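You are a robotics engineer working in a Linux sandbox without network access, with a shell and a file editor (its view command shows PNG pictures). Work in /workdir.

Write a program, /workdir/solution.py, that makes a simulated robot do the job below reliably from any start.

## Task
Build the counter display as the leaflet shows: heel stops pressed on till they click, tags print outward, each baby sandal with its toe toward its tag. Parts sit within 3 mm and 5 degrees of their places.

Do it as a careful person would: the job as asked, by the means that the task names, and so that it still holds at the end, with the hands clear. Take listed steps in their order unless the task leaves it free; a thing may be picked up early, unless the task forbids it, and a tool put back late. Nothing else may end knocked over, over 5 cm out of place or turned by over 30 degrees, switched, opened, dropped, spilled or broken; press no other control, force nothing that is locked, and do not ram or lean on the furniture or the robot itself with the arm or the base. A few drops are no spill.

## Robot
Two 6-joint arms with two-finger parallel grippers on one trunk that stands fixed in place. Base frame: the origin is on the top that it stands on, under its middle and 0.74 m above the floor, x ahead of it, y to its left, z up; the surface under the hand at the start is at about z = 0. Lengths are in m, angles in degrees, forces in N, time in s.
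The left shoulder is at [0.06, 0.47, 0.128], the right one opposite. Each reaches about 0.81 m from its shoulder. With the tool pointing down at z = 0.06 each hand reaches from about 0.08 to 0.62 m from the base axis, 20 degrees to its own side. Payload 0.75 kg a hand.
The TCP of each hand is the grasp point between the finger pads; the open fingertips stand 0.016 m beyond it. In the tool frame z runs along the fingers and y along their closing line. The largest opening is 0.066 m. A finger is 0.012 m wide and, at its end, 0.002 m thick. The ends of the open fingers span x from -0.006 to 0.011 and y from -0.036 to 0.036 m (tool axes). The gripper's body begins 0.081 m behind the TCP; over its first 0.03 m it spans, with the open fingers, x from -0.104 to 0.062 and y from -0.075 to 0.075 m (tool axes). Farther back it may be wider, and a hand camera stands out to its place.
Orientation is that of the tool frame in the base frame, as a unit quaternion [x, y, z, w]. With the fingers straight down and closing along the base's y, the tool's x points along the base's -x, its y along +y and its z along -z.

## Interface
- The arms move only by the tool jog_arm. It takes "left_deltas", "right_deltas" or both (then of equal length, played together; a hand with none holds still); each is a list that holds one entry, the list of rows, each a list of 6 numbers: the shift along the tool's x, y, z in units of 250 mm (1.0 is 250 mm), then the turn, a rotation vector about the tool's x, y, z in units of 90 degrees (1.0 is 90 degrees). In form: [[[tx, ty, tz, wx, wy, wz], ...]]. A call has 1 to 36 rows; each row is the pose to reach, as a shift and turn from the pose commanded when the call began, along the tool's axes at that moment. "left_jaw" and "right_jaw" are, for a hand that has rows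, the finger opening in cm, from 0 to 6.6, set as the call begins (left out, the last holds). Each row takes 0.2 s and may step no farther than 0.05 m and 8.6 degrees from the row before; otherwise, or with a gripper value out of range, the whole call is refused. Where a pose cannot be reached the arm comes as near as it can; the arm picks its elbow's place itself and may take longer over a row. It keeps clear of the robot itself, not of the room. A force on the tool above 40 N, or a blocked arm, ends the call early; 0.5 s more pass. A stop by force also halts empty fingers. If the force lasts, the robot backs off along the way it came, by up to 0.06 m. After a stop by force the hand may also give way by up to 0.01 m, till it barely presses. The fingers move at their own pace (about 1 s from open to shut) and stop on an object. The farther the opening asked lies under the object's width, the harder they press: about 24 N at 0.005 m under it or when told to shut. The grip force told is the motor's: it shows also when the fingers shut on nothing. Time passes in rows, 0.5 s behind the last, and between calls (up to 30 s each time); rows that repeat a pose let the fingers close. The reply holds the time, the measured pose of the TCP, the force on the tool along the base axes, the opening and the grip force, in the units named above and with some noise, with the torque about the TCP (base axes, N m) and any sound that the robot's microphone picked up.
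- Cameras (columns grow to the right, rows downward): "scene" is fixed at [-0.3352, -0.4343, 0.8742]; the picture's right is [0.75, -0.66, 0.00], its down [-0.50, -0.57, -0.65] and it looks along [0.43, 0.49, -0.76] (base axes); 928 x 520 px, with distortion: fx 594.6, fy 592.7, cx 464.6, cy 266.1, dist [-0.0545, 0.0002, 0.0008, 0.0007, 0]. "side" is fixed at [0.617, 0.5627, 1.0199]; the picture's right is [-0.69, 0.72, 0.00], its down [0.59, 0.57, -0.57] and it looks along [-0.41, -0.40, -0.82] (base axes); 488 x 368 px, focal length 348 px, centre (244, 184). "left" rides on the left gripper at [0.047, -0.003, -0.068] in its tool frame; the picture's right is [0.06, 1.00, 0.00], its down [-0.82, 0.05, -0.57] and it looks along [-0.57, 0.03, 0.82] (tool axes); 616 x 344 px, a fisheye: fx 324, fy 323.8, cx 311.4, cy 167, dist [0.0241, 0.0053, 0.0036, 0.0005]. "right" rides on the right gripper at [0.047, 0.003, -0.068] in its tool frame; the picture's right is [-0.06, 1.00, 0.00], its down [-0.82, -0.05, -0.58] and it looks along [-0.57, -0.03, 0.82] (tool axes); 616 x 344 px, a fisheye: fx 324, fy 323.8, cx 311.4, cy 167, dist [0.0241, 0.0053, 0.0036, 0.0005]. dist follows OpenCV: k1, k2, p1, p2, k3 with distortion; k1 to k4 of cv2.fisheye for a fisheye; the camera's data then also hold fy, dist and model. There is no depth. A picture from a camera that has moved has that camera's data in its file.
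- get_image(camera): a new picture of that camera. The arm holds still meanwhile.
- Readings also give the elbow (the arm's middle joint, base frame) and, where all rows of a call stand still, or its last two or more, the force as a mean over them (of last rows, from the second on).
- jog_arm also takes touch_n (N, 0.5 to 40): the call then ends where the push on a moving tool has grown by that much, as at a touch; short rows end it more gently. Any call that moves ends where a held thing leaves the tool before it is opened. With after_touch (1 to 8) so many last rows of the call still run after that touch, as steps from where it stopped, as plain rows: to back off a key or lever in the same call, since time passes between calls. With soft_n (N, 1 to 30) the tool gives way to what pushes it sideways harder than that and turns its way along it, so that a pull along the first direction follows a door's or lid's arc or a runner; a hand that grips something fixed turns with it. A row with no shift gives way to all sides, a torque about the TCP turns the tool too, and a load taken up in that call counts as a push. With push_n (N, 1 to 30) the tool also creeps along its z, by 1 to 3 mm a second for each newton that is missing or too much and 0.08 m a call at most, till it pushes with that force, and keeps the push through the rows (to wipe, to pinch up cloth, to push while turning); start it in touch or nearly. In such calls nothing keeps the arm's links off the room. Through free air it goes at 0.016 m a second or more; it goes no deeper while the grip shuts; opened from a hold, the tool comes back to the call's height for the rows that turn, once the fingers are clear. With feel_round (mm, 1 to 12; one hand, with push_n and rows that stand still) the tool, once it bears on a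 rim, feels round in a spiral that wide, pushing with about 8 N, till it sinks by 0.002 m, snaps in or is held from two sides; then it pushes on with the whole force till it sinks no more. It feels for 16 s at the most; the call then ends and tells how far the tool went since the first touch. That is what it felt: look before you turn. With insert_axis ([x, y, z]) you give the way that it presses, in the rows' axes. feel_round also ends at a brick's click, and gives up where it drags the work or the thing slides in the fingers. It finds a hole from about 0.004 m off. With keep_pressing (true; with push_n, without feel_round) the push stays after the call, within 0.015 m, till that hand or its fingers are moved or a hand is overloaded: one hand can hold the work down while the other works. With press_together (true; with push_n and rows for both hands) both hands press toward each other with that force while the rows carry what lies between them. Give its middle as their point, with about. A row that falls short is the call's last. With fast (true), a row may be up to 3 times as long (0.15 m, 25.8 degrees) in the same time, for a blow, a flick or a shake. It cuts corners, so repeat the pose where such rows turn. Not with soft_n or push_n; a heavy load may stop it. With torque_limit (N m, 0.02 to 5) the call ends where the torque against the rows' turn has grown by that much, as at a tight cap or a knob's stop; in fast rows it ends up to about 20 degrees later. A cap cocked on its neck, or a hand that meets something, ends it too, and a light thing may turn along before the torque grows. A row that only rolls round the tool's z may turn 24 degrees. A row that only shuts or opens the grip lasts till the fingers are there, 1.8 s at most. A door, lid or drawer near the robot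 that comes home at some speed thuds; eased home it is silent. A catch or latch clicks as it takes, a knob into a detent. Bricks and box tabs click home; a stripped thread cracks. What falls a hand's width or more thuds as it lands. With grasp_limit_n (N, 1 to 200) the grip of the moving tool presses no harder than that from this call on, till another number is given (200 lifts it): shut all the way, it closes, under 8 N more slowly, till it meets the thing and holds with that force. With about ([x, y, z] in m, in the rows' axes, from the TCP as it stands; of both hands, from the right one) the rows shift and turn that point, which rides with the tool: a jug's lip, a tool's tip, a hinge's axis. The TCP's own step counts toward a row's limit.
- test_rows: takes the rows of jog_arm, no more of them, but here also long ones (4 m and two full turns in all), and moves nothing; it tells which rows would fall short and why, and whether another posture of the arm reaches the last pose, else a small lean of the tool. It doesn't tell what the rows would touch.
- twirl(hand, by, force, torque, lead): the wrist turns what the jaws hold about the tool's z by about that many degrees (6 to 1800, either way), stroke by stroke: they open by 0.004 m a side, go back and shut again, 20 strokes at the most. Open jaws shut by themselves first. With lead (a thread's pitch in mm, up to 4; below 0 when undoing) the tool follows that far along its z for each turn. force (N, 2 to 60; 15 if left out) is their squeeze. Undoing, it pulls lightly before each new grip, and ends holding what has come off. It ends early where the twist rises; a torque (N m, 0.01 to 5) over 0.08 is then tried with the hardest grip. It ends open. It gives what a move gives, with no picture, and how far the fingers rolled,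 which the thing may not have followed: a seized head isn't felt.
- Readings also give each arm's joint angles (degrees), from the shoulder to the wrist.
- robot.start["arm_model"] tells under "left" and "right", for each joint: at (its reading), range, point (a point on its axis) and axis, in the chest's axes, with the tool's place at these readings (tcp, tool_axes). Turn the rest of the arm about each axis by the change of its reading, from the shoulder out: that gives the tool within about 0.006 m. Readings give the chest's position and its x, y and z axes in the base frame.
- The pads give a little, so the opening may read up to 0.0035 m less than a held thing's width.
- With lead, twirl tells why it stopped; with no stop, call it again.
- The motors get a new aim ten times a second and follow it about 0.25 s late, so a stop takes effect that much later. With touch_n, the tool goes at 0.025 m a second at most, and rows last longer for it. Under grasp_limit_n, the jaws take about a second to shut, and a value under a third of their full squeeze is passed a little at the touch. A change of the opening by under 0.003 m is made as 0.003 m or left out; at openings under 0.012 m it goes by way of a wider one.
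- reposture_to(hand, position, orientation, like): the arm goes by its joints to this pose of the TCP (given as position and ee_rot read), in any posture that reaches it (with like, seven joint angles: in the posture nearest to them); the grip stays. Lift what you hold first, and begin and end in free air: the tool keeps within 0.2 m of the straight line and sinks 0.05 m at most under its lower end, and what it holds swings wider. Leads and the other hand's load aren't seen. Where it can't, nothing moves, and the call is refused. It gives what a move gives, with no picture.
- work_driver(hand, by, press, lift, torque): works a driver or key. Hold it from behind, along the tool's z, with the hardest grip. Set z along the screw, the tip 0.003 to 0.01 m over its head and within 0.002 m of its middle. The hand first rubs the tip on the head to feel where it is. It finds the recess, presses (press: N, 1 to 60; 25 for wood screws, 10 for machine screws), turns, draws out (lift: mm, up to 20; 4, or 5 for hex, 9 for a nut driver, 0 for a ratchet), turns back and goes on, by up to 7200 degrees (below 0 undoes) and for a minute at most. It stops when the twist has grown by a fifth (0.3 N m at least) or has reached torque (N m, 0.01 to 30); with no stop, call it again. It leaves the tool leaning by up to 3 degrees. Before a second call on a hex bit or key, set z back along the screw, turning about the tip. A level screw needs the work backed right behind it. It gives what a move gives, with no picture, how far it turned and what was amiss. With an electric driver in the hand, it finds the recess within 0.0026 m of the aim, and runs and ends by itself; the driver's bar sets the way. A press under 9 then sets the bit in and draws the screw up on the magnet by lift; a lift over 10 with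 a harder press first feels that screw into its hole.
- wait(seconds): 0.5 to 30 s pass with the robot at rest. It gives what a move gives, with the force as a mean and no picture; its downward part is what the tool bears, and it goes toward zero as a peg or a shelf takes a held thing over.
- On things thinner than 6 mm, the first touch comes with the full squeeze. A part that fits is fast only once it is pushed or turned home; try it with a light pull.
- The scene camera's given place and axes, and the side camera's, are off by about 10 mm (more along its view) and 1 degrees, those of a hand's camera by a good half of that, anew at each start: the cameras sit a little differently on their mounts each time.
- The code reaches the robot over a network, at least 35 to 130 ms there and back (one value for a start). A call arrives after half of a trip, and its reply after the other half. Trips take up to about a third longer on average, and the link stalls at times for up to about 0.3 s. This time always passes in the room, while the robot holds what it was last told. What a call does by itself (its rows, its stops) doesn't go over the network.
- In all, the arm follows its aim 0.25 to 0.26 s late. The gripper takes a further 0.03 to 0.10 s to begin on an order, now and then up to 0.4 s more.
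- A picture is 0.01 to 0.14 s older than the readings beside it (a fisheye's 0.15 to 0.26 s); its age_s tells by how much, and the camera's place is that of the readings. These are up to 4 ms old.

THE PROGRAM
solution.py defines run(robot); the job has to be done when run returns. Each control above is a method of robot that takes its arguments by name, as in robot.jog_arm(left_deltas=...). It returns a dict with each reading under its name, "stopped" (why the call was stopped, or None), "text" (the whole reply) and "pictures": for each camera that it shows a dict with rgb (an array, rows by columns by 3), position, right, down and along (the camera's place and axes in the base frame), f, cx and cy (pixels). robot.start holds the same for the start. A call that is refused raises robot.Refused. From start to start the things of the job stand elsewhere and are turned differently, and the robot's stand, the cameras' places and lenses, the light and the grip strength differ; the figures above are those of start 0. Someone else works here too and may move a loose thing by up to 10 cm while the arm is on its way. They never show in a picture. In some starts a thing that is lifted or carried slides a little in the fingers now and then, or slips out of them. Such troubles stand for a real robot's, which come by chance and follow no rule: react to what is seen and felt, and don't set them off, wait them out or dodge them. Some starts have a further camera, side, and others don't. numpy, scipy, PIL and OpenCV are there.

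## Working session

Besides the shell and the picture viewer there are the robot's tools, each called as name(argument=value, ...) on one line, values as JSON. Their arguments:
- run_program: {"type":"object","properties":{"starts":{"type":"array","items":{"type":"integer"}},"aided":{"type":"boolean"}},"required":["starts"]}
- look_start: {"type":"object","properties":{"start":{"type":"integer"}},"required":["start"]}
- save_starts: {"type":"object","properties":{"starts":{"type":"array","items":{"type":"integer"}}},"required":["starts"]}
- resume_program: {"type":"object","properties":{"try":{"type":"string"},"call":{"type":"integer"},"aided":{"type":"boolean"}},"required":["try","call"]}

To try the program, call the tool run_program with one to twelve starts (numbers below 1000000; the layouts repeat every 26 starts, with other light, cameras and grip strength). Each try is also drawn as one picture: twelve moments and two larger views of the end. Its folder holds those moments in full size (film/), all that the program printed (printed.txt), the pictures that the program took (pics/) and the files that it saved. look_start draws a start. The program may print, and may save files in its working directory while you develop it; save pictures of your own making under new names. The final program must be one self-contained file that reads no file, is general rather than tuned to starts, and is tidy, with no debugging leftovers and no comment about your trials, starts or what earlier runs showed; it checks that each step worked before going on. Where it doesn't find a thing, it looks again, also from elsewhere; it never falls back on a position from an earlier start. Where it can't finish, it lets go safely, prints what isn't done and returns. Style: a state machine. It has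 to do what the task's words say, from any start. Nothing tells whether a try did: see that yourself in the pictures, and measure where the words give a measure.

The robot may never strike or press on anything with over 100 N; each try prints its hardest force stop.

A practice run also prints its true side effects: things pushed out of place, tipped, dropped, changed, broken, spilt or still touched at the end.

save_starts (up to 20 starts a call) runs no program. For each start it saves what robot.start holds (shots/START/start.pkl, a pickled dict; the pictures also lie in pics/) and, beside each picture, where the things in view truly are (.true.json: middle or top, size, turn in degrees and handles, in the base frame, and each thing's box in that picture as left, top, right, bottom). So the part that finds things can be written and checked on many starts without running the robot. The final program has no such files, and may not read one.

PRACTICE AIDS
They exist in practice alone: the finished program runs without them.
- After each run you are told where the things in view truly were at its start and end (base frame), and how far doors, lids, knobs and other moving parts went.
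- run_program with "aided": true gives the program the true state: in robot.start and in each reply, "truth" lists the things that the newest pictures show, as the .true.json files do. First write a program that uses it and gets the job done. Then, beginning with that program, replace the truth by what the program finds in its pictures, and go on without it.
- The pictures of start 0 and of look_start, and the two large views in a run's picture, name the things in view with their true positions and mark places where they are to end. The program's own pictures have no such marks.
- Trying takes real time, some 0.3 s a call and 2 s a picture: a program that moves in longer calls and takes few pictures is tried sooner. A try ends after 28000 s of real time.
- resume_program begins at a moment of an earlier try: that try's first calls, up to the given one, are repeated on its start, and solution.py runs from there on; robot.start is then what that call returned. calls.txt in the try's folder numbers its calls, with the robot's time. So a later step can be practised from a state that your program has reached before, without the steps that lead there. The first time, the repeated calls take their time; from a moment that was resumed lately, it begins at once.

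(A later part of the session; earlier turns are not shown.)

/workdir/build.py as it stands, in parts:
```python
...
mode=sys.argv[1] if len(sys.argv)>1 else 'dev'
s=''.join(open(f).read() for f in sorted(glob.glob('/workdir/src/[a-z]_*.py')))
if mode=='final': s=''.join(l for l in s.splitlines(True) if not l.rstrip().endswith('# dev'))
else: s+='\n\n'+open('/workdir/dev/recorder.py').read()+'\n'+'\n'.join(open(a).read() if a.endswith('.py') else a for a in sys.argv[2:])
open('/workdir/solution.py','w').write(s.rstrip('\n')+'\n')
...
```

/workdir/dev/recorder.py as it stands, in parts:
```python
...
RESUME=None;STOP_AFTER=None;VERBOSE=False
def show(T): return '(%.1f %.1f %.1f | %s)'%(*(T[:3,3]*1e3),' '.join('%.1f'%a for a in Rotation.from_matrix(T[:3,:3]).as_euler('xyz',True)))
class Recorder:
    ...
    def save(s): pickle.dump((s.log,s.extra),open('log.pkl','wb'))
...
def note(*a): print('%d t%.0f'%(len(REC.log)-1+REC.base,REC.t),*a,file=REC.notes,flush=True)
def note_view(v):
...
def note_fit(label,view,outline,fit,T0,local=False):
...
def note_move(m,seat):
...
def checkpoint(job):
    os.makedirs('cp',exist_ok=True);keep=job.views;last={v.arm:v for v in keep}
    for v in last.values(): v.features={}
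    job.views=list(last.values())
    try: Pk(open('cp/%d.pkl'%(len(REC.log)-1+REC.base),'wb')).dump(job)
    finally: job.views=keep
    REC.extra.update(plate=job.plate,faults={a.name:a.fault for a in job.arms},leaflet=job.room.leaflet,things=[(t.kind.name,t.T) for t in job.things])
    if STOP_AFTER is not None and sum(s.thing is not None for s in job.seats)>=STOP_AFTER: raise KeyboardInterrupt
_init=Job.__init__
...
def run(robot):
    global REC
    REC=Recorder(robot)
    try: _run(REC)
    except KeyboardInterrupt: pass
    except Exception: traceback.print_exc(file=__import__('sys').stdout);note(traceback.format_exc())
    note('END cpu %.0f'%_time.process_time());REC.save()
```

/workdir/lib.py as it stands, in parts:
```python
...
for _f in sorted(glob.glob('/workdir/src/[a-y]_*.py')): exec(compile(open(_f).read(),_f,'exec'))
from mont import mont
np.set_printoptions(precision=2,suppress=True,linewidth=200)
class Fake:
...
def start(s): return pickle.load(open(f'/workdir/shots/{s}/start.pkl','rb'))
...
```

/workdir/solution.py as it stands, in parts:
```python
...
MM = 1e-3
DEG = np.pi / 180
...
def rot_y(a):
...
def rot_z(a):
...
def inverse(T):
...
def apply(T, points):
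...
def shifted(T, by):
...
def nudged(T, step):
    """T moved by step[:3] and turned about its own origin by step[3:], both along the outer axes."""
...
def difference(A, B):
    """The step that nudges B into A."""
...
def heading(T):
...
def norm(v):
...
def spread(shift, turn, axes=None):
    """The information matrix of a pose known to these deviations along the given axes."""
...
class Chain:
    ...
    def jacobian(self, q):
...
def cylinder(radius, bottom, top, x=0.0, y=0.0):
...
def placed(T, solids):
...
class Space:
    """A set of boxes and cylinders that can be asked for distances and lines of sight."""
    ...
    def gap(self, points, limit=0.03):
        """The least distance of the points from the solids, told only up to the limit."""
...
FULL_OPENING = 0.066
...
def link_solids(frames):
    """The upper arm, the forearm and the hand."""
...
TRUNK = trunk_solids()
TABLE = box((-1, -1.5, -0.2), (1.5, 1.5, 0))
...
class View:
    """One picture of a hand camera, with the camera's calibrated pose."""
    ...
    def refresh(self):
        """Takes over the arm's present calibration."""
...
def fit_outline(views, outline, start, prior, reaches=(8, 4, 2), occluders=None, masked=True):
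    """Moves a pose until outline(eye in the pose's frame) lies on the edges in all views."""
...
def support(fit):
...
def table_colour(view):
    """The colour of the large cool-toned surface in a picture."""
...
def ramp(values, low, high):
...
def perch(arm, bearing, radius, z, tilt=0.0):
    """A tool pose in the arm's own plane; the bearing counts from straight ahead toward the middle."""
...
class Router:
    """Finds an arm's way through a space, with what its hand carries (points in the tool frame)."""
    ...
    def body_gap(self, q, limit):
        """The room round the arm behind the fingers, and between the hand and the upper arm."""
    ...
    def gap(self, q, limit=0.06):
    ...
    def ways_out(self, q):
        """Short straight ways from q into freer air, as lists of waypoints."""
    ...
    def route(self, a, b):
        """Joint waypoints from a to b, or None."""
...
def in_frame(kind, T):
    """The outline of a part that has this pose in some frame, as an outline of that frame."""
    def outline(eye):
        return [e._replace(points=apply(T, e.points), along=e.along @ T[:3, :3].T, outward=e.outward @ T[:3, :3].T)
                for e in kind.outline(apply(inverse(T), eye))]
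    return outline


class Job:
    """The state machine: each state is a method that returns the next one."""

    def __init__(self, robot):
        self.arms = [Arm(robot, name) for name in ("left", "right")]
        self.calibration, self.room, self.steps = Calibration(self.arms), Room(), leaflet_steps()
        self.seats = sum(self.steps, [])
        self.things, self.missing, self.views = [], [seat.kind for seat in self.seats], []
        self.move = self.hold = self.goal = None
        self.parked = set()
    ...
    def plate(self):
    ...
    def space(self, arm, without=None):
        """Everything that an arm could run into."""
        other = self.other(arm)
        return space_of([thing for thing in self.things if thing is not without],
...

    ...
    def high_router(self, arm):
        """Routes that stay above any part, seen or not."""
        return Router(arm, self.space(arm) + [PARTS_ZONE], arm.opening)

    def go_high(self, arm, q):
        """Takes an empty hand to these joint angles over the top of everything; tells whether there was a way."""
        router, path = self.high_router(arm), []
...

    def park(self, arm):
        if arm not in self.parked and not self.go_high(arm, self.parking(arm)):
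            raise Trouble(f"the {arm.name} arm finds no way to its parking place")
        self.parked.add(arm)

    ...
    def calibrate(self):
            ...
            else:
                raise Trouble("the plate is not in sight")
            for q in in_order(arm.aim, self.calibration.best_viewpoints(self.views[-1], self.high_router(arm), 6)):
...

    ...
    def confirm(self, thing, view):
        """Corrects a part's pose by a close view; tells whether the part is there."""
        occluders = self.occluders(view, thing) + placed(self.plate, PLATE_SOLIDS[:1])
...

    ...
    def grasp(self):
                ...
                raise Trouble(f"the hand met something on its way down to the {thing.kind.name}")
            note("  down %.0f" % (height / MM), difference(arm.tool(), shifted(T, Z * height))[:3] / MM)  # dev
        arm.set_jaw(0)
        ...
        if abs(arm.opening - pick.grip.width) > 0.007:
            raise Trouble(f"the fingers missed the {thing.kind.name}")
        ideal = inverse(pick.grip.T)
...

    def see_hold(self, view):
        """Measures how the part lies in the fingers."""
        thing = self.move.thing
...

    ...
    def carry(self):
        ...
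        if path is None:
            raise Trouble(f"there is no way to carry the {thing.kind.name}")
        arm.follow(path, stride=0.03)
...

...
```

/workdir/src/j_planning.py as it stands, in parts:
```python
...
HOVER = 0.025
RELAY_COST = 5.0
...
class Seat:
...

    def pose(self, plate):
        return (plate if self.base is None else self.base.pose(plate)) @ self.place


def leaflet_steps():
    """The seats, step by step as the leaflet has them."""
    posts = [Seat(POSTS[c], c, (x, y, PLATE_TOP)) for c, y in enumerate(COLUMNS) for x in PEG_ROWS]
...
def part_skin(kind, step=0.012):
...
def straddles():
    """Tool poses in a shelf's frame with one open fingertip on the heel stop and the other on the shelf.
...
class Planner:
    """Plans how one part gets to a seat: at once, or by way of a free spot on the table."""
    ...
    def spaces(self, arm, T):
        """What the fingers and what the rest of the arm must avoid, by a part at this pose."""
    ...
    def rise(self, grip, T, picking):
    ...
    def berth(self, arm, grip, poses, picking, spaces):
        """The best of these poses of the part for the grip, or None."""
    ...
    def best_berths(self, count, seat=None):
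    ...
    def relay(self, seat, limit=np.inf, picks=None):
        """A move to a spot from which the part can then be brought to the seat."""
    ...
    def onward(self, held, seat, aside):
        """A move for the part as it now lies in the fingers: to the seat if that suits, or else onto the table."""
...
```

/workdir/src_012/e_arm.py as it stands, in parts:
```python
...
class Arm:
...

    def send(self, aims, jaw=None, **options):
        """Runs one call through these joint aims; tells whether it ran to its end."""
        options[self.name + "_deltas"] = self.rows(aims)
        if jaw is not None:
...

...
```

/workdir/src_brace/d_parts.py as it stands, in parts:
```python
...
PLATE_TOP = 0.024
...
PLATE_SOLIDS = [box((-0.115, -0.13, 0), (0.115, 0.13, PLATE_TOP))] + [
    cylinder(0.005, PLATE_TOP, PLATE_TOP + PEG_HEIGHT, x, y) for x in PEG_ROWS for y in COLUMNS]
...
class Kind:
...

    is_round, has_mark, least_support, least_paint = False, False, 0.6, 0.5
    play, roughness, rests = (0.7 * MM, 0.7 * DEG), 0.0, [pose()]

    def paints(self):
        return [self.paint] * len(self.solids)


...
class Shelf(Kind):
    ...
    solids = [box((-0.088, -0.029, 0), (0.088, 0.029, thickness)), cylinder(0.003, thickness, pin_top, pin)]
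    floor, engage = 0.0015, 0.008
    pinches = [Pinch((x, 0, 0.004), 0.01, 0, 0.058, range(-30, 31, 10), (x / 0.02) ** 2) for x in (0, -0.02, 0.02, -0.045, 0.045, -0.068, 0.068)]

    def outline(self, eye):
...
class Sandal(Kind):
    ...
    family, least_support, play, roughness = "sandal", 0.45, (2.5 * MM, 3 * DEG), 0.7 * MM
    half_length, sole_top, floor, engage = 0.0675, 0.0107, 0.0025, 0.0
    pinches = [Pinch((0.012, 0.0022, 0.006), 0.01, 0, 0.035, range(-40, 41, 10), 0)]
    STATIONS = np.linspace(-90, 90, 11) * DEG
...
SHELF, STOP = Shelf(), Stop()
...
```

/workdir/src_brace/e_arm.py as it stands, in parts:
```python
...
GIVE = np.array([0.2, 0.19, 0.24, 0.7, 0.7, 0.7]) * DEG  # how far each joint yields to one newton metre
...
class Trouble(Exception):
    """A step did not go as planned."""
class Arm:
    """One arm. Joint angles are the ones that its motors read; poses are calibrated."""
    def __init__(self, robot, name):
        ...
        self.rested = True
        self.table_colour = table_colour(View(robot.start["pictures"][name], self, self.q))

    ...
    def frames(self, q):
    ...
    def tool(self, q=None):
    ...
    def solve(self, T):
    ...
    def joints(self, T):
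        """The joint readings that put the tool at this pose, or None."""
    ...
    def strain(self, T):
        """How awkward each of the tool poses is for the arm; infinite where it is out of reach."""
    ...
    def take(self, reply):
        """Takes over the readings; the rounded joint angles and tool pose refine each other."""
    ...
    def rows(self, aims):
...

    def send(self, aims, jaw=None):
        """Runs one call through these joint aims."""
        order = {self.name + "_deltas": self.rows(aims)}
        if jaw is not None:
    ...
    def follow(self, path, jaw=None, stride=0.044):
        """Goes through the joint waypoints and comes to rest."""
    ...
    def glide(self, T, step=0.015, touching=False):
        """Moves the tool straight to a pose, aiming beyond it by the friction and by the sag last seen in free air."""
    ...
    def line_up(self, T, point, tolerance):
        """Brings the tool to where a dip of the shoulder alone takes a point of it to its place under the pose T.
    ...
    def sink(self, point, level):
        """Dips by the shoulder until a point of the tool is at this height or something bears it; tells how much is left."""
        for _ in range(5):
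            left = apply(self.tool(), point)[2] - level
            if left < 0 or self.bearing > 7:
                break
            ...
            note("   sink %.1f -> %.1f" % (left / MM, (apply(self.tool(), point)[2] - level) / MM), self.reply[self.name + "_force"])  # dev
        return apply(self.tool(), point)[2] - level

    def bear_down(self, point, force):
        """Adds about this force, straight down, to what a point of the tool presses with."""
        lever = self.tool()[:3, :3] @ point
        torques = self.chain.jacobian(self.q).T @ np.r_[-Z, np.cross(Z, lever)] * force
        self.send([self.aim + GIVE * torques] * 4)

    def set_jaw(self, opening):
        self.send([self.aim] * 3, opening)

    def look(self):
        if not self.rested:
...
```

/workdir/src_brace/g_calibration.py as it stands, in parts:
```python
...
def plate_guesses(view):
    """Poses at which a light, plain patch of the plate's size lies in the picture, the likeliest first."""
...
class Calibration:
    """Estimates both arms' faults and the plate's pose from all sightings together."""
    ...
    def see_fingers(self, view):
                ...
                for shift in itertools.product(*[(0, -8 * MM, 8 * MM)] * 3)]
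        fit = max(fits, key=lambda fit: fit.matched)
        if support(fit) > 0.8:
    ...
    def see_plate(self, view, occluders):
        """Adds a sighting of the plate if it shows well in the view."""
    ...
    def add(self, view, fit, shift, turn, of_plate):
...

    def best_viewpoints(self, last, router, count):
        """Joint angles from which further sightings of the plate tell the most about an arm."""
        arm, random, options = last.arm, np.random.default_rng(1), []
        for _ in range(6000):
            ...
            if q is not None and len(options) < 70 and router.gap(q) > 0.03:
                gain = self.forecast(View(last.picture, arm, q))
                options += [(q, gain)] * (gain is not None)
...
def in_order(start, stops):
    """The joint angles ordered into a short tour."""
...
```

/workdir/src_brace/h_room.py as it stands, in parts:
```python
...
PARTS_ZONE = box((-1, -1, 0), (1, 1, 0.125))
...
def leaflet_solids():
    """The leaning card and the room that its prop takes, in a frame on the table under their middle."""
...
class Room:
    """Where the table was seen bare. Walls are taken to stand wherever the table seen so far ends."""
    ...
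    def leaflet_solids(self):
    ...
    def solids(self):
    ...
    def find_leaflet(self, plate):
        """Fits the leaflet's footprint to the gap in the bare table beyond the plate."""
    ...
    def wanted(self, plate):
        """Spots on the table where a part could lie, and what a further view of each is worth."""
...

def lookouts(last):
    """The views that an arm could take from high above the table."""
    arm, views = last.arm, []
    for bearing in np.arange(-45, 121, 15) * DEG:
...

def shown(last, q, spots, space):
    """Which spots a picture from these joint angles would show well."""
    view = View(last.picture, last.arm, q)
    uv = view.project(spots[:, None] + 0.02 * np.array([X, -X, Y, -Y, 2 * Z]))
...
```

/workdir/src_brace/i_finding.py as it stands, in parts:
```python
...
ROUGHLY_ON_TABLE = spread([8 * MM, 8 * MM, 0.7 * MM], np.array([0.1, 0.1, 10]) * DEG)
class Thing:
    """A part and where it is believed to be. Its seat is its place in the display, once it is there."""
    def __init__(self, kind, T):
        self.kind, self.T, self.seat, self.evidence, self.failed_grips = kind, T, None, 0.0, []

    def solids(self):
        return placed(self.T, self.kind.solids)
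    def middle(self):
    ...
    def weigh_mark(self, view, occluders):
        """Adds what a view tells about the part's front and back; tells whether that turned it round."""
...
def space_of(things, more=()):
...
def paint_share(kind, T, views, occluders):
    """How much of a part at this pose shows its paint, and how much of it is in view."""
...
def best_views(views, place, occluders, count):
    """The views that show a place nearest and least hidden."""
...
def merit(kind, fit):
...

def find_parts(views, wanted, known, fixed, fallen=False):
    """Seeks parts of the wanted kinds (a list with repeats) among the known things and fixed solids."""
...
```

```bash
cd /workdir; cat > src/z_job.py <<'EOF'
# ---------------------------------------------------------------- the job

SEEN_BEFORE = spread([4 * MM, 4 * MM, 1.2 * MM], np.array([0.25, 0.25, 4]) * DEG)
IN_DISPLAY = spread([1.5 * MM, 1.5 * MM, 1.2 * MM], np.array([0.15, 0.15, 0.4]) * DEG)
JUST_PLACED = spread([3 * MM, 3 * MM, 3 * MM], np.array([1, 2, 3]) * DEG)
ENTRY_SHIFTS = 1.2 * MM * np.array([0 * X, 0 * X, X, -X, Y, -Y])
LIGHT_GRIP, FULL_GRIP = 1.0, 200.0
MOST_TROUBLES, MOST_STATES = 16, 700


def in_frame(kind, T):
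    """The outline of a part that has this pose in some frame, as an outline of that frame."""
    def outline(eye):
        return [e._replace(points=apply(T, e.points), along=e.along @ T[:3, :3].T, outward=e.outward @ T[:3, :3].T)
                for e in kind.outline(apply(inverse(T), eye))]
    return outline


def best_fit(view, outline, starts, prior, widest, occluders=None, roughness=0.0):
    """The best of a wide and a narrow search from each of these poses."""
    fits = [fit_outline([view], outline, T, prior, reaches, occluders, roughness=roughness)
            for T in starts for reaches in ((widest, widest // 2, 4, 2, 2), (6, 3, 2, 2))]
    return max(fits, key=lambda fit: fit.matched)


def is_within(A, B, shift, turn):
    step = difference(A, B)
    return norm(step[:3]) < shift and norm(step[3:]) < turn


class Job:
    """The state machine: each state is a method that returns the next one."""

    def __init__(self, robot):
        self.arms = [Arm(robot, name) for name in ("left", "right")]
        self.calibration, self.room, self.steps = Calibration(self.arms), Room(), leaflet_steps()
        self.seats = sum(self.steps, [])
        self.things, self.views, self.parked = [], [], set()
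        self.plate = self.seat = self.move = self.hold = self.goal = self.spot = None
        self.arm, self.entries, self.troubles = self.arms[0], 0, 0

    # ------------------------------------------------------------ what is where

    def other(self, arm):
        return self.arms[arm is self.arms[0]]

    def parking(self, arm):
        return arm.joints(perch(arm, 12 * DEG, 0.28, 0.28))

    def furniture(self):
        return TRUNK + self.room.solids()

    def missing(self):
        kinds = [seat.kind for seat in self.seats]
        for thing in self.things:
            kinds.remove(thing.kind)
        return kinds

    def space(self, arm, without=None):
        """Everything that an arm could run into."""
        other = self.other(arm)
        return space_of([thing for thing in self.things if thing is not without],
                        self.furniture() + link_solids(other.frames(other.q)) + [TABLE]
                        + ([] if self.plate is None else placed(self.plate, PLATE_SOLIDS)))

    def occluders(self, view, *without):
        return space_of([thing for thing in self.things if thing not in without], view.robot_shape + self.room.leaflet_solids())

    def planner(self, thing, others=None, ahead=()):
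        fixed = {arm: self.furniture() + link_solids(self.other(arm).frames(self.parking(self.other(arm)))) for arm in self.arms}
        return Planner(self.arms, thing, [other for other in others or self.things if other is not thing], fixed, self.plate, ahead)

    def unseat(self, thing):
        if thing.seat is not None:
            thing.seat.thing, thing.seat = None, None

    # ------------------------------------------------------------ getting about

    def high_router(self, arm):
        """Routes that stay above any part, seen or not."""
        return Router(arm, self.space(arm) + [PARTS_ZONE], arm.opening)

    def go_high(self, arm, q):
        """Takes an empty hand to these joint angles over the top of everything; tells whether there was a way."""
        router, path = self.high_router(arm), []
        if router.gap(arm.q) < 0.01:
            ways = Router(arm, self.space(arm), arm.opening).ways_out(arm.q)
            path = min(ways, key=lambda way: (-min(router.gap(way[-1]), 0.025), len(way)))[1:]
        rest = router.route(path[-1] if path else arm.q, q)
        if rest is not None:
            self.parked.discard(arm)
            self.arm = arm
            arm.follow(path + rest, FULL_OPENING if not path else None)
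        return rest is not None

    def park(self, arm):
        if arm not in self.parked and not self.go_high(arm, self.parking(arm)):
            raise Trouble(f"the {arm.name} arm finds no way to its parking place")
        self.parked.add(arm)

    def go_to(self, arm, T, opening, shunned=()):
        """Takes an empty hand to a pose among the parts, with the other arm out of the way."""
        self.park(self.other(arm))
        self.parked.discard(arm)
        self.arm, q = arm, arm.joints(T)
        for more in (shunned, ()) if q is not None else ():
            path = Router(arm, self.space(arm) + more, max(arm.opening, opening)).route(arm.q, q)
            if path is not None:
                return arm.follow(path, opening)
        raise Trouble(f"the {arm.name} arm finds no way there")

    # ------------------------------------------------------------ looking

    def look(self, arm):
        view, other = arm.look(), self.other(arm)
        view.robot_shape = TRUNK + link_solids(other.frames(other.q)) + link_solids(arm.frames(arm.q))[:2]
        note_view(view)  # dev
        return view

    def sight_plate(self, arm):
        view = self.look(arm)
        self.views.append(view)
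        if sum(s.arm is arm and not s.of_plate for s in self.calibration.sightings) < 3:
            self.calibration.see_fingers(view)
        seen = self.calibration.see_plate(view, Space(view.robot_shape))
        self.plate = self.calibration.plate
        return seen

    def lookout(self, arm, options, centre, radius):
        """Goes to the option that best shows what is still unseen within a circle; tells whether one was worth it."""
        spots, worth = self.room.wanted(self.plate)
        worth = worth * np.where(spots[:, 1] * arm.chain.side < 0.1, 1.0, 0.2) * (norm(spots - centre) < radius)
        router, hiding = self.high_router(arm), space_of([thing for thing in self.things if thing.seat], TRUNK + self.room.leaflet_solids())
        gains = [(worth @ shown(arm, q, spots, hiding)) / (1 + 0.15 * abs(q - arm.q).max()) for q in options]
        for k in np.argsort(gains)[::-1]:
            if gains[k] > 12 and router.gap(options[k]) > 0.025 and self.go_high(arm, options[k]):
                del options[k]
                return True
        return False

    def confirm(self, thing, view, prior=SEEN_BEFORE):
        """Corrects a part's pose by a close view; tells whether the part is there."""
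        occluders = self.occluders(view, thing) + placed(self.plate, PLATE_SOLIDS[:1])
        fit = best_fit(view, thing.kind.outline, [thing.T], prior, 16, occluders, thing.kind.roughness)
        note_fit("confirm", view, thing.kind.outline, fit, thing.T)  # dev
        there = merit(thing.kind, fit) > 0 and paint_share(thing.kind, fit.T, [view], occluders)[0] > thing.kind.least_paint / 2
        if there:
            thing.T = fit.T
        return there

    def is_holding(self):
        return self.hold is not None and self.arm.opening > self.move.pick.grip.width - 0.007

    def see_hold(self, view):
        """Measures how the part lies in the fingers."""
        thing, (shift, turn) = self.move.thing, self.move.thing.kind.play
        prior = spread([3 * MM, shift, 3 * MM], [turn, 4 * DEG, turn], view.tool[:3, :3])
        outline, roughness = in_frame(thing.kind, self.hold), thing.kind.roughness
        fit = best_fit(view, outline, [view.tool], prior, 24, roughness=roughness)
        if support(fit) < 0.75:
            starts = [view.tool @ pose((x * 0.004, 0, z * 0.004), rot_y(a * 7 * DEG)) for x, z, a in np.r_[np.eye(3), -np.eye(3)]]
            fit = max(fit, best_fit(view, outline, starts, prior, 16, roughness=roughness), key=lambda fit: fit.matched / (1 + 0.1 * (fit is not None)))
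        note_fit("hold", view, outline, fit, view.tool, True)  # dev
        if not self.is_holding():
            raise Trouble(f"the {thing.kind.name} has left the fingers")
        if support(fit) > 0.35:
            self.hold = inverse(view.tool) @ fit.T @ self.hold
        thing.T = view.tool @ self.hold

    def see_seat(self, view, seat):
        """Where a seat is, as this view shows it."""
        outline, T, base = plate_outline, self.plate, None
        if seat.base is not None:
            outline, T, base = SHELF.outline_with_pin if seat.kind is STOP else SHELF.outline, seat.base.pose(self.plate), seat.base.thing
        fit = best_fit(view, outline, [T], IN_DISPLAY, 12, self.occluders(view, base))
        note_fit("seat", view, outline, fit, T)  # dev
        if fit.expected > 30 and support(fit) < 0.3:
            raise Trouble(f"the place for the {seat.name} does not look as it should")
        return (fit.T if fit.matched > 10 and support(fit) > 0.45 else T) @ seat.place

    def verify(self, seat, view):
        """Checks in a view that a part sits in its seat; a part that lies off it is to be placed again."""
        thing, T = seat.thing, self.see_seat(view, seat)
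        kind, occluders = thing.kind, self.occluders(view, thing) + placed(self.plate, PLATE_SOLIDS[:1])
        fit = best_fit(view, kind.outline, [T @ slip for slip in kind.slips], JUST_PLACED, 12, occluders, kind.roughness)
        note_fit("verify " + kind.name, view, kind.outline, fit, T)  # dev
        painted, in_view = paint_share(kind, fit.T, [view], occluders)
        if in_view > 0.4 and painted < kind.least_paint / 3 and support(fit) < 0.4:
            raise Trouble(f"the {seat.name} is not there")
        if fit.matched > 12 and merit(kind, fit) > 0 and not is_within(fit.T, T, *kind.leeway):
            print(f"The {seat.name} sits badly and is placed again.")
            thing.T = fit.T
            self.unseat(thing)

    # ------------------------------------------------------------ states: getting to know the table

    def calibrate(self):
        for arm in self.arms:
            self.park(self.other(arm))
            for bearing, radius, z, tilt in ((62, 0.36, 0.3, 0), (64, 0.48, 0.28, -10), (45, 0.36, 0.3, 0), (75, 0.4, 0.3, 0)):
                q = arm.joints(perch(arm, bearing * DEG, radius, z, tilt * DEG))
                if q is not None and self.go_high(arm, q) and self.sight_plate(arm):
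                    break
            else:
                raise Trouble("the plate is not in sight")
            for q in in_order(arm.aim, self.calibration.best_viewpoints(arm, self.high_router(arm), 6)):
                if self.go_high(arm, q):
                    self.sight_plate(arm)
            for view in self.views:
                view.refresh()
                if view.arm is arm:
                    self.room.add(view)
            options = lookouts(arm)
            for _ in range(10):
                self.room.find_leaflet(self.plate)
                if not self.lookout(arm, options, np.zeros(3), np.inf):
                    break
                self.sight_plate(arm)
                self.room.add(self.views[-1])
        self.room.find_leaflet(self.plate)
        return self.take_stock

    def take_stock(self):
        for view in self.views:
            view.refresh()
        fixed = TRUNK + self.room.leaflet_solids() + placed(self.plate, PLATE_SOLIDS[:1])
        self.things += find_parts(self.views, self.missing(), self.things, fixed)
        note("stock", "missing", [k.name for k in self.missing()], "plate", show(self.plate), len(self.views))  # dev
        return self.choose

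    def search(self):
        """Looks over the table afresh, in ever wider circles round the trouble spot, until every part is accounted for."""
        self.views = []
        self.room.covered[:] = 0
        for radius in (0.15, 0.35, np.inf):
            for arm in sorted(self.arms, key=lambda arm: norm(arm.chain.shoulder - self.spot)):
                options, before = lookouts(arm), len(self.views)
                self.park(self.other(arm))
                while len(self.views) < before + 8 and self.lookout(arm, options, self.spot, radius):
                    self.views.append(self.look(arm))
                    self.room.add(self.views[-1])
                if len(self.views) > before and self.review():
                    return self.choose
        return self.choose

    def review(self):
        """Brings the plate and the parts up to date by the newest views; tells whether all parts are known."""
        self.follow_plate()
        fixed = TRUNK + self.room.leaflet_solids() + placed(self.plate, PLATE_SOLIDS[:1])
        for thing in list(self.things):
            if not is_still_there(thing, self.views, space_of([other for other in self.things if other is not thing], fixed)):
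                note("gone", thing.kind.name, show(thing.T))  # dev
                self.unseat(thing)
                self.things.remove(thing)
        if self.missing():
            found = find_parts(self.views, self.missing(), self.things, fixed, fallen=True)
            note("found", [(t.kind.name, show(t.T)) for t in found])  # dev
            self.things += found
        return not self.missing()

    def follow_plate(self):
        """Takes the display along if the views show that its plate has been moved."""
        for view in best_views(self.views, self.plate[:3, 3], Space(TRUNK), 1):
            occluders = self.occluders(view)
            fit = best_fit(view, plate_outline, [self.plate], SEEN_BEFORE, 12, occluders)
            if support(fit) < 0.5:
                fit = best_fit(view, plate_outline, [self.plate] + plate_guesses(view)[:8], SEEN_BEFORE, 20, Space(view.robot_shape))
            note_fit("plate", view, plate_outline, fit, self.plate)  # dev
            if fit.matched > 50 and support(fit) > 0.5 and not is_within(fit.T, self.plate, 2.5 * MM, DEG):
                self.plate = pose(fit.T[:3, 3] * [1, 1, 0], rot_z(heading(fit.T)))
                for seat in self.seats:
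                    if seat.thing is not None:
                        seat.thing.T = seat.pose(self.plate)

    # ------------------------------------------------------------ states: moving one part

    def choose(self):
        checkpoint(self)  # dev
        self.move, self.entries = None, 0
        step = next((step for step in self.steps if not all(seat.is_done() for seat in step)), None)
        if step is None:
            return self.inspect
        for self.seat in step:
            if self.seat.thing is not None and not self.seat.is_done():
                return self.press_home
        for self.seat in self.seats[self.seats.index(step[-1]) + 1:]:
            self.move = self.early_move(self.seat)
            if self.move is not None:
                return self.approach
        for self.seat in (seat for seat in step if seat.thing is None):
            self.move = self.best_move(self.seat)
            if self.move is not None:
                return self.approach
        self.spot = self.plate[:3, 3]
        raise Trouble(f"no {self.seat.kind.family} can be found and gripped")

    def loose(self, kind):
        return [thing for thing in self.things if thing.kind is kind and thing.seat is None]

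    def best_move(self, seat):
        planners, best = [self.planner(thing) for thing in self.loose(seat.kind)], None
        for plan in (Planner.direct, Planner.relay):
            for planner in planners if plan is Planner.direct or best is None or best.cost > RELAY_COST + 2 else ():
                best = plan(planner, seat, np.inf if best is None else best.cost) or best
        return best

    def early_move(self, seat):
        """A move that fetches a part for a later seat from where the display would wall it in, or None."""
        step = next(k for k, step in enumerate(self.steps) if seat in step)
        earlier = sum(self.steps[:step], [])
        ahead = [Thing(other.kind, other.pose(self.plate)) for other in earlier if other.thing is None]
        staying = [thing for thing in self.things if thing.seat or all(thing.kind is not other.kind for other in earlier)]
        for thing in self.loose(seat.kind):
            if not thing.is_judged and norm(thing.middle() - self.plate[:3, 3]) < 0.33:
                thing.is_judged = True
                later = min((berth.cost for berth in self.planner(thing, staying + ahead).best_berths(1)), default=np.inf)
                move = later > 5 and self.planner(thing, ahead=ahead).relay(seat, later + RELAY_COST)
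                if move:
                    return move
        return None

    def approach(self):
        note_move(self.move, self.seat)  # dev
        thing, pick = self.move.thing, self.move.pick
        was, self.spot = thing.T, thing.middle()
        leeway = cylinder(0.16, 0, apply(was, part_skin(thing.kind))[:, 2].max(), *self.spot[:2])
        self.go_to(pick.arm, shifted(pick.part @ pick.grip.T, Z * pick.rise), pick.opening, [leeway])
        view = self.look(pick.arm)
        if not self.confirm(thing, view, SEEN_BEFORE if was[2, 3] < PLATE_TOP + 0.01 else JUST_PLACED):
            self.things.remove(thing)
            raise Trouble(f"the {thing.kind.name} is not where it was")
        if thing.weigh_mark(view, self.occluders(view, thing)) or not is_within(thing.T, was, 0.006, 6 * DEG):
            return self.choose
        self.move = self.move._replace(pick=pick._replace(part=thing.T @ inverse(was) @ pick.part))
        return self.grasp

    def grasp(self):
        thing, pick = self.move.thing, self.move.pick
        arm, T = pick.arm, pick.part @ pick.grip.T
        thing.failed_grips.append(pick.grip.T)
        for height in sorted({pick.rise - HOVER + 0.012, pick.rise - HOVER + 0.003, 0.006, 0.0}, reverse=True):
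            arm.glide(shifted(T, Z * height))
            note("  down %.0f" % (height / MM), difference(arm.tool(), shifted(T, Z * height))[:3] / MM, arm.bearing)  # dev
            if arm.bearing > 14 and arm.tool()[2, 3] > T[2, 3] + 0.004:
                raise Trouble(f"the fingers met something on their way down to the {thing.kind.name}")
        arm.set_jaw(0, grasp_limit_n=FULL_GRIP)
        note("  grip", arm.opening, arm.squeeze, difference(arm.tool(), T)[:3] / MM)  # dev
        if abs(arm.opening - pick.grip.width) > 0.007:
            raise Trouble(f"the fingers missed the {thing.kind.name}")
        ideal = inverse(pick.grip.T)
        self.hold = nudged(ideal, difference(inverse(arm.tool()) @ pick.part, ideal) * [1, 0, 1, 0, 1, 0])
        arm.glide(shifted(T, Z * pick.rise), touching=True)
        return self.carry

    def held(self):
        """The berth in which the part is now in the hand."""
        pick = self.move.pick
        return pick._replace(grip=pick.grip._replace(T=inverse(self.hold)))

    def carry(self):
        """Takes the part to just over its place, by the way that it really lies in the fingers."""
        thing, arm = self.move.thing, self.arm
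        view = self.look(arm)
        self.see_hold(view)
        if not is_within(inverse(self.hold), self.move.place.grip.T, 0.004, 5 * DEG):
            self.move = self.planner(thing).onward(self.held(), self.seat, self.move.seat is None) or self.move
            note_move(self.move, self.seat)  # dev
        place = self.move.place
        above = shifted(place.part @ inverse(self.hold), Z * place.rise)
        if is_within(arm.tool(), above, 0.02, 5 * DEG):
            self.goal, self.spot = place.part, place.part[:3, 3]
            if self.move.seat is not None:
                self.goal = self.see_seat(view, self.seat) @ inverse(self.seat.pose(self.plate)) @ place.part
            return self.set_down
        q = arm.joints(above)
        path = q is not None and Router(arm, self.space(arm, thing), arm.opening, apply(self.hold, part_skin(thing.kind))).route(arm.q, q)
        if not path:
            raise Trouble(f"there is no way to carry the {thing.kind.name}")
        arm.follow(path, stride=0.03)
        if thing.kind is STOP and self.move.seat is not None:
            arm.set_jaw(0, grasp_limit_n=LIGHT_GRIP)
        return self.carry

    def set_down(self):
        """Lowers the part onto its place. A heel stop is held so lightly that it gives way before the shelf does."""
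        kind, arm, seated = self.move.thing.kind, self.arm, self.move.seat is not None
        T, engage, level = self.goal @ inverse(self.hold), kind.engage * seated, self.goal[2, 3]
        arm.line_up(shifted(T, Z * engage + ENTRY_SHIFTS[self.entries]), self.hold[:3, 3], 0.5 * MM if seated else 3 * MM)
        arm.sink(self.hold[:3, 3], level + (engage - 0.0045 if engage else -0.0005))
        if engage and kind is STOP:
            self.see_hold(self.look(arm))
        elif engage and (arm.tool() @ self.hold)[2, 3] < level + engage - 0.0025:
            arm.glide(shifted(T, -Z * 0.002), 0.004, touching=True)
        height = (arm.tool() @ self.hold)[2, 3] - level
        note("  set", difference(arm.tool() @ self.hold, self.goal) / np.repeat([MM, DEG], 3), arm.reply[arm.name + "_force"], arm.squeeze)  # dev
        if not engage or height < (0.0065 if kind is STOP else 0.0035):
            return self.let_go
        self.entries += 1
        if self.entries == len(ENTRY_SHIFTS):
            raise Trouble(f"the {self.seat.name} does not go in")
        arm.glide(shifted(T, Z * self.move.place.rise), touching=True)
        return self.carry

    def let_go(self):
        thing, arm, place = self.move.thing, self.arm, self.move.place
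        arm.glide(arm.tool(), touching=True)
        arm.set_jaw(place.opening, grasp_limit_n=FULL_GRIP)
        thing.T, thing.failed_grips, self.hold = self.goal, [], None
        if self.move.seat is not None:
            thing.T, thing.seat, self.seat.thing = self.seat.pose(self.plate), self.seat, thing
        arm.rise(self.planner(thing).rise(place.grip, self.goal, True))
        return self.check

    def check(self):
        thing, view = self.move.thing, self.look(self.arm)
        if thing.seat is not None:
            self.verify(thing.seat, view)
            if thing.kind is STOP:
                self.verify(self.seat.base, view)
        elif not self.confirm(thing, view):
            raise Trouble(f"the {thing.kind.name} did not stay where it was put")
        return self.choose

    def press_home(self):
        """Presses a heel stop until it clicks, rocking the hand's weight from the shelf over onto the stop."""
        shelf, stop = self.seat.base.pose(self.plate), self.seat.thing
        self.spot, options = stop.middle(), []
        for arm, (T, tip, cost) in itertools.product(self.arms, straddles()):
            tools = np.array([shelf @ T, shifted(shelf @ T, Z * (HOVER + 0.012))])
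            cost += arm.strain(tools).max() + (arm is not self.arm)
            if cost < np.inf:
                room = Router(arm, self.planner(stop).spaces(arm, shelf)[1], 0.0).body_gap(arm.solve(tools[0]), 0.03)
                options += [(cost + 4 * ramp(room, 0.025, 0.0) ** 2, arm, T, tip)] * bool(room > 0.005)
        if not options:
            raise Trouble(f"neither hand reaches the {self.seat.name}")
        _, arm, T, tip = min(options, key=lambda option: option[0])
        note("PRESS", arm.name, show(T), _)  # dev
        self.go_to(arm, shifted(shelf @ T, Z * HOVER), FULL_OPENING)
        T = self.see_seat(self.look(arm), self.seat) @ inverse(self.seat.place) @ T
        clicks = arm.clicks
        arm.line_up(T, tip, MM)
        arm.sink(tip, apply(T, tip)[2] - MM)
        for _ in range(8):
            if arm.clicks == clicks and arm.bearing < 33:
                arm.bear_down(tip, 5.0, shelf[:3, 1] * 0.25 * DEG)
                note("  press", difference(arm.tool(), T) / np.repeat([MM, DEG], 3), arm.reply[arm.name + "_force"], arm.reply[arm.name + "_torque"], arm.opening)  # dev
        stop.has_clicked = arm.clicks > clicks
        arm.glide(arm.tool(), touching=True)
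        arm.rise(HOVER + 0.01)
        view = self.look(arm)
        self.verify(self.seat, view)
        self.verify(self.seat.base, view)
        if not stop.has_clicked:
            raise Trouble(f"the {self.seat.name} did not click")
        return self.choose

    # ------------------------------------------------------------ states: trouble and the end

    def recover(self):
        """Frees the hand, puts aside what it holds, and has the table looked over."""
        arm = self.arm
        if not self.is_holding():
            if self.hold is not None:
                self.spot = arm.tool()[:3, 3] * [1, 1, 0]
                self.things.remove(self.move.thing)
            self.hold = None
            arm.set_jaw(max(arm.opening, self.move.pick.opening if self.move else 0.0), grasp_limit_n=FULL_GRIP)
        arm.rise(0.04 if arm.tool()[2, 3] < 0.2 else 0.0)
        arm.reset_aim()
        if self.hold is not None:
            held, self.entries = self.held(), 0
            self.move = self.planner(self.move.thing).onward(held, self.seat, True) or self.move._replace(place=held, seat=None)
            return self.carry
        if self.troubles >= MOST_TROUBLES:
            return self.finish
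        return self.search if self.things else self.calibrate

    def inspect(self):
        """Looks the finished display over from above."""
        return self.finish

    def finish(self):
        for arm in self.arms:
            self.park(arm)
        return None

    def report(self):
        undone = [seat.name for seat in self.seats if not seat.is_done()]
        print("Not done: " + "; ".join(undone) + "." if undone else "The display is built.")


def run(robot):
    job = Job(robot)
    state = job.calibrate
    state = job.choose if RESUME else state  # dev
    for _ in range(MOST_STATES):
        try:
            state = state()
        except (Trouble, robot.Refused) as trouble:
            print(f"Trouble: {trouble}.")
            note("TROUBLE", trouble)  # dev
            job.troubles += 1
            state = job.recover if job.troubles < MOST_TROUBLES + 4 else None
        if state is None:
            break
    job.report()
EOF
python3 - <<'EOF'
def sub(p,a,b,n=1):
    s=open('/workdir/src/'+p).read();assert s.count(a)>=1,(p,a);open('/workdir/src/'+p,'w').write(s.replace(a,b))
sub('e_arm.py','''    def send(self, aims, jaw=None):
        """Runs one call through these joint aims."""
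        order = {self.name + "_deltas": self.rows(aims)}''','''    def send(self, aims, jaw=None, **options):
        """Runs one call through these joint aims."""
        order = {self.name + "_deltas": self.rows(aims), **options}''')
sub('e_arm.py','''    def set_jaw(self, opening):
        self.send([self.aim] * 3, opening)
''','''    def set_jaw(self, opening, **options):
        self.send([self.aim] * 3, opening, **options)

    def reset_aim(self):
        """Makes the present pose the commanded one, which a stopped call leaves unknown."""
        self.aim, self.play = self.q, np.zeros(6)
        T = self.chain.tool(self.aim)
        self.take(self.robot.reposture_to(hand=self.name, position=T[:3, 3].tolist(), like=list(self.reply[self.name + "_joint angles"]),
                                          orientation=Rotation.from_matrix(T[:3, :3]).as_quat().tolist()))
''')
sub('e_arm.py','''    def bear_down(self, point, force):
        """Adds about this force, straight down, to what a point of the tool presses with."""
        lever = self.tool()[:3, :3] @ point
        torques = self.chain.jacobian(self.q).T @ np.r_[-Z, np.cross(Z, lever)] * force
        self.send([self.aim + GIVE * torques] * 4)
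''','''    def bear_down(self, point, force, turn):
        """Adds about this force, straight down, to what a point of the tool presses with, and turns the tool a little."""
        J, lever = self.chain.jacobian(self.q), self.tool()[:3, :3] @ point
        torques = J.T @ np.r_[-Z, np.cross(Z, lever)] * force
        self.send([self.aim + GIVE * torques + np.linalg.solve(J, np.r_[0, 0, 0, turn])] * 4)
''')
sub('e_arm.py','''        for _ in range(5):
            left = apply(self.tool(), point)[2] - level
            if left < 0 or self.bearing > 7:''','''        free = np.clip(self.bearing, 2, 8)
        for _ in range(5):
            left = apply(self.tool(), point)[2] - level
            if left < 0 or self.bearing > free + 5:''')
sub('e_arm.py','''        return apply(self.tool(), point)[2] - level

    def bear''','''
    def bear''')
sub('e_arm.py','or something bears it; tells how much is left."""','or something bears it."""')
sub('e_arm.py','''        self.table_colour = table_colour(View(robot.start["pictures"][name], self, self.q))''','''        self.first_picture = robot.start["pictures"][name]
        self.table_colour = table_colour(self.preview(self.q))''')
sub('e_arm.py','''    def look(self):''','''    def preview(self, q):
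        """The geometry of a view from these joint angles."""
        return View(self.first_picture, self, q)

    def look(self):''')
sub('g_calibration.py','def best_viewpoints(self, last, router, count):','def best_viewpoints(self, arm, router, count):')
sub('g_calibration.py','arm, random, options = last.arm, np.random.default_rng(1), []','random, options = np.random.default_rng(1), []')
sub('g_calibration.py','View(last.picture, arm, q)','arm.preview(q)')
sub('h_room.py','''def lookouts(last):
    """The views that an arm could take from high above the table."""
    arm, views = last.arm, []''','''def lookouts(arm):
    """Joint angles from which an arm could look down from high above the table."""
    views = []''')
sub('h_room.py','def shown(last, q, spots, space):','def shown(arm, q, spots, space):')
sub('h_room.py','View(last.picture, last.arm, q)','arm.preview(q)')
sub('i_finding.py','''        self.kind, self.T, self.seat, self.evidence, self.failed_grips = kind, T, None, 0.0, []
''','''        self.kind, self.T, self.seat, self.evidence, self.failed_grips = kind, T, None, 0.0, []
        self.is_judged = self.has_clicked = False
''')
sub('i_finding.py','''def find_parts(''','''def is_still_there(thing, views, occluders):
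    """Whether the views show the part where it is believed to be, or cannot tell; follows a loose one that has shifted a little."""
    kind, near = thing.kind, best_views(views, thing.middle(), occluders, 3)
    painted, in_view = paint_share(kind, thing.T, near, occluders)
    if in_view < 0.7:
        return True
    fit = fit_outline(near, kind.outline, thing.T, ROUGHLY_ON_TABLE, (4, 2, 2), occluders)
    note("   still", kind.name, "%.0f/%.0f paint %.2f view %.1f" % (fit.matched, fit.expected, painted, in_view), difference(fit.T, thing.T) / np.repeat([MM, DEG], 3))  # dev
    if thing.seat is not None:
        return painted > kind.least_paint / 3 or support(fit) > 0.4
    if merit(kind, fit) > 0 and norm(fit.T[:3, 3] - thing.T[:3, 3]) > 3 * MM:
        thing.T = fit.T
    return support(fit) > 0.7 * kind.least_support and painted > kind.least_paint / 2


def find_parts(''')
sub('j_planning.py','''    def pose(self, plate):
        return (plate if self.base is None else self.base.pose(plate)) @ self.place
''','''    def pose(self, plate):
        return (plate if self.base is None else self.base.pose(plate)) @ self.place

    def is_done(self):
        return self.thing is not None and (self.kind is not STOP or self.thing.has_clicked)
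''')
sub('d_parts.py','''    play, roughness, rests = (0.7 * MM, 0.7 * DEG), 0.0, [pose()]
''','''    play, roughness, rests = (0.7 * MM, 0.7 * DEG), 0.0, [pose()]
    leeway, slips = (5 * MM, 6 * DEG), [pose()]
''')
sub('d_parts.py','''    floor, engage = 0.0015, 0.008
''','''    floor, engage = 0.0015, 0.008
    leeway, slips = (4 * MM, 2.2 * DEG), [pose(), pose(Z * 0.0045, rot_y(4.3 * DEG)), pose(Z * 0.0045, rot_y(-4.3 * DEG))]
''')
sub('d_parts.py','''    half_length, sole_top, floor, engage = 0.0675, 0.0107, 0.0025, 0.0
''','''    half_length, sole_top, floor, engage, leeway = 0.0675, 0.0107, 0.0025, 0.0, (2.2 * MM, 3 * DEG)
''')
sub('z_job.py',', key=lambda fit: fit.matched / (1 + 0.1 * (fit is not None)))',', key=lambda fit: fit.matched)')
s=open('/workdir/dev/recorder.py').read()
s=s.replace('''os.makedirs('cp',exist_ok=True);keep=job.views;last={v.arm:v for v in keep}
    for v in last.values(): v.features={}
    job.views=list(last.values())''','''os.makedirs('cp',exist_ok=True);keep=job.views;job.views=[]''')
s=s.replace("    if STOP_AFTER is not None and sum(s.thing is not None for s in job.seats)>=STOP_AFTER","    REC.save()\n    if STOP_AFTER is not None and sum(s.is_done() for s in job.seats)>=STOP_AFTER")
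open('/workdir/dev/recorder.py','w').write(s)
s=open('/workdir/lib.py').read()
s=s.replace("from mont import mont","from mont import mont\ndef note(*a): print(*a)")
open('/workdir/lib.py','w').write(s)
EOF
python3 build.py dev STOP_AFTER=10; python3 -m pyflakes solution.py 2>&1 | head; du -sh runs; df -h . | tail -1
```

```text
2246 lines
python3.13: No module named pyflakes
761M	runs
/dev/vda        252G  2.3G   79G   3% /
```

run_program(starts=[21,0])

```text
start 21: the program ran to its end; ended at 579 s after 359 calls; force stops 0; side effects: none; picture: runs/016_start21/film.png
truly, at the start (base frame, m): short post middle [0.431, 0.028, 0.024], turned 37.0 degrees; short post middle [0.298, -0.296, 0.024], turned -95.0 degrees; display shelf middle [0.271, 0.195, 0.009], turned -94.0 degrees; article tag middle [0.34, -0.239, 0.017], turned -171.0 degrees; baby sandal middle [0.495, -0.425, 0.028], turned 162.0 degrees; medium post middle [0.443, 0.346, 0.042], turned 138.0 degrees; medium post middle [0.525, 0.328, 0.042], turned 136.0 degrees; display shelf middle [0.206, 0.306, 0.009], turned -89.0 degrees; article tag middle [0.317, -0.466, 0.017], turned 151.0 degrees; baby sandal middle [0.189, -0.331, 0.024], turned -104.0 degrees; tall post middle [0.336, 0.301, 0.059], turned -56.0 degrees; tall post middle [0.446, 0.234, 0.059], turned -124.0 degrees; display shelf middle [0.315, 0.483, 0.009], turned -126.0 degrees; article tag middle [0.425, -0.305, 0.017], turned -160.0 degrees; baby sandal middle [0.211, -0.212, 0.027], turned -66.0 degrees; heel stop middle [0.352, -0.341, 0.011], turned 135.0 degrees
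truly, at the end (base frame, m): short post middle [0.325, 0.085, 0.048], turned 41.0 degrees; short post middle [0.225, 0.085, 0.048], turned -47.0 degrees; display shelf middle [0.274, 0.0, 0.108], turned -90.0 degrees; article tag middle [0.34, -0.239, 0.017], turned -171.0 degrees; baby sandal middle [0.495, -0.425, 0.028], turned 162.0 degrees; medium post middle [0.225, -0.001, 0.066], turned 82.0 degrees; medium post middle [0.325, 0.0, 0.066], turned 96.0 degrees; display shelf middle [0.275, -0.085, 0.143], turned -90.0 degrees; article tag middle [0.317, -0.466, 0.017], turned 151.0 degrees; baby sandal middle [0.189, -0.331, 0.024], turned -104.0 degrees; tall post middle [0.225, -0.085, 0.083], turned -94.0 degrees; tall post middle [0.325, -0.086, 0.083], turned -160.0 degrees; display shelf middle [0.275, 0.085, 0.073], turned -90.0 degrees; article tag middle [0.425, -0.305, 0.017], turned -160.0 degrees; baby sandal middle [0.211, -0.212, 0.027], turned -66.0 degrees; heel stop middle [0.35, 0.084, 0.084], turned 147.0 degrees

start 0: the program ran to its end; ended at 672 s after 407 calls; force stops 0; side effects: none; picture: runs/016_start0/film.png
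truly, at the start (base frame, m): short post middle [0.472, 0.132, 0.024], turned 48.0 degrees; short post middle [0.489, 0.301, 0.024], turned 144.0 degrees; display shelf middle [0.195, 0.303, 0.009], turned -91.0 degrees; article tag middle [0.541, -0.256, 0.017], turned -38.0 degrees; baby sandal middle [0.081, -0.281, 0.028], turned -166.0 degrees; medium post middle [0.421, 0.489, 0.042], turned -59.0 degrees; medium post middle [0.412, 0.423, 0.042], turned 36.0 degrees; display shelf middle [0.283, 0.417, 0.009], turned -84.0 degrees; article tag middle [0.423, -0.091, 0.017], turned 161.0 degrees; baby sandal middle [0.451, -0.324, 0.024], turned 100.0 degrees; tall post middle [0.476, 0.354, 0.059], turned -70.0 degrees; tall post middle [0.485, 0.421, 0.059], turned -74.0 degrees; display shelf middle [0.225, 0.562, 0.009], turned 81.0 degrees; article tag middle [0.478, 0.025, 0.017], turned 135.0 degrees; baby sandal middle [0.3, -0.095, 0.027], turned 83.0 degrees; heel stop middle [0.38, -0.223, 0.011], turned 16.0 degrees
truly, at the end (base frame, m): short post middle [0.375, 0.185, 0.048], turned 60.0 degrees; short post middle [0.275, 0.185, 0.048], turned -163.0 degrees; display shelf middle [0.324, 0.1, 0.108], turned -90.0 degrees; article tag middle [0.541, -0.256, 0.017], turned -38.0 degrees; baby sandal middle [0.081, -0.281, 0.028], turned -166.0 degrees; medium post middle [0.375, 0.1, 0.066], turned -104.0 degrees; medium post middle [0.275, 0.1, 0.066], turned -19.0 degrees; display shelf middle [0.325, 0.186, 0.073], turned -90.0 degrees; article tag middle [0.423, -0.091, 0.017], turned 161.0 degrees; baby sandal middle [0.451, -0.324, 0.024], turned 100.0 degrees; tall post middle [0.275, 0.015, 0.083], turned -119.0 degrees; tall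 post middle [0.375, 0.015, 0.083], turned -126.0 degrees; display shelf middle [0.326, 0.015, 0.143], turned -90.0 degrees; article tag middle [0.162, -0.101, 0.017], turned 165.0 degrees; baby sandal middle [0.3, -0.095, 0.027], turned 83.0 degrees; heel stop middle [0.4, 0.186, 0.084], turned 99.0 degrees
Trouble: the left arm was stopped: stopped in row 5 (left hand): the held thing left the tool; the commanded pose is now the measured one.
Trouble: the left arm was stopped: stopped in row 5 (left hand): the held thing left the tool; the commanded pose is now the measured one.
The shelf in the left column sits badly and is placed again.
```

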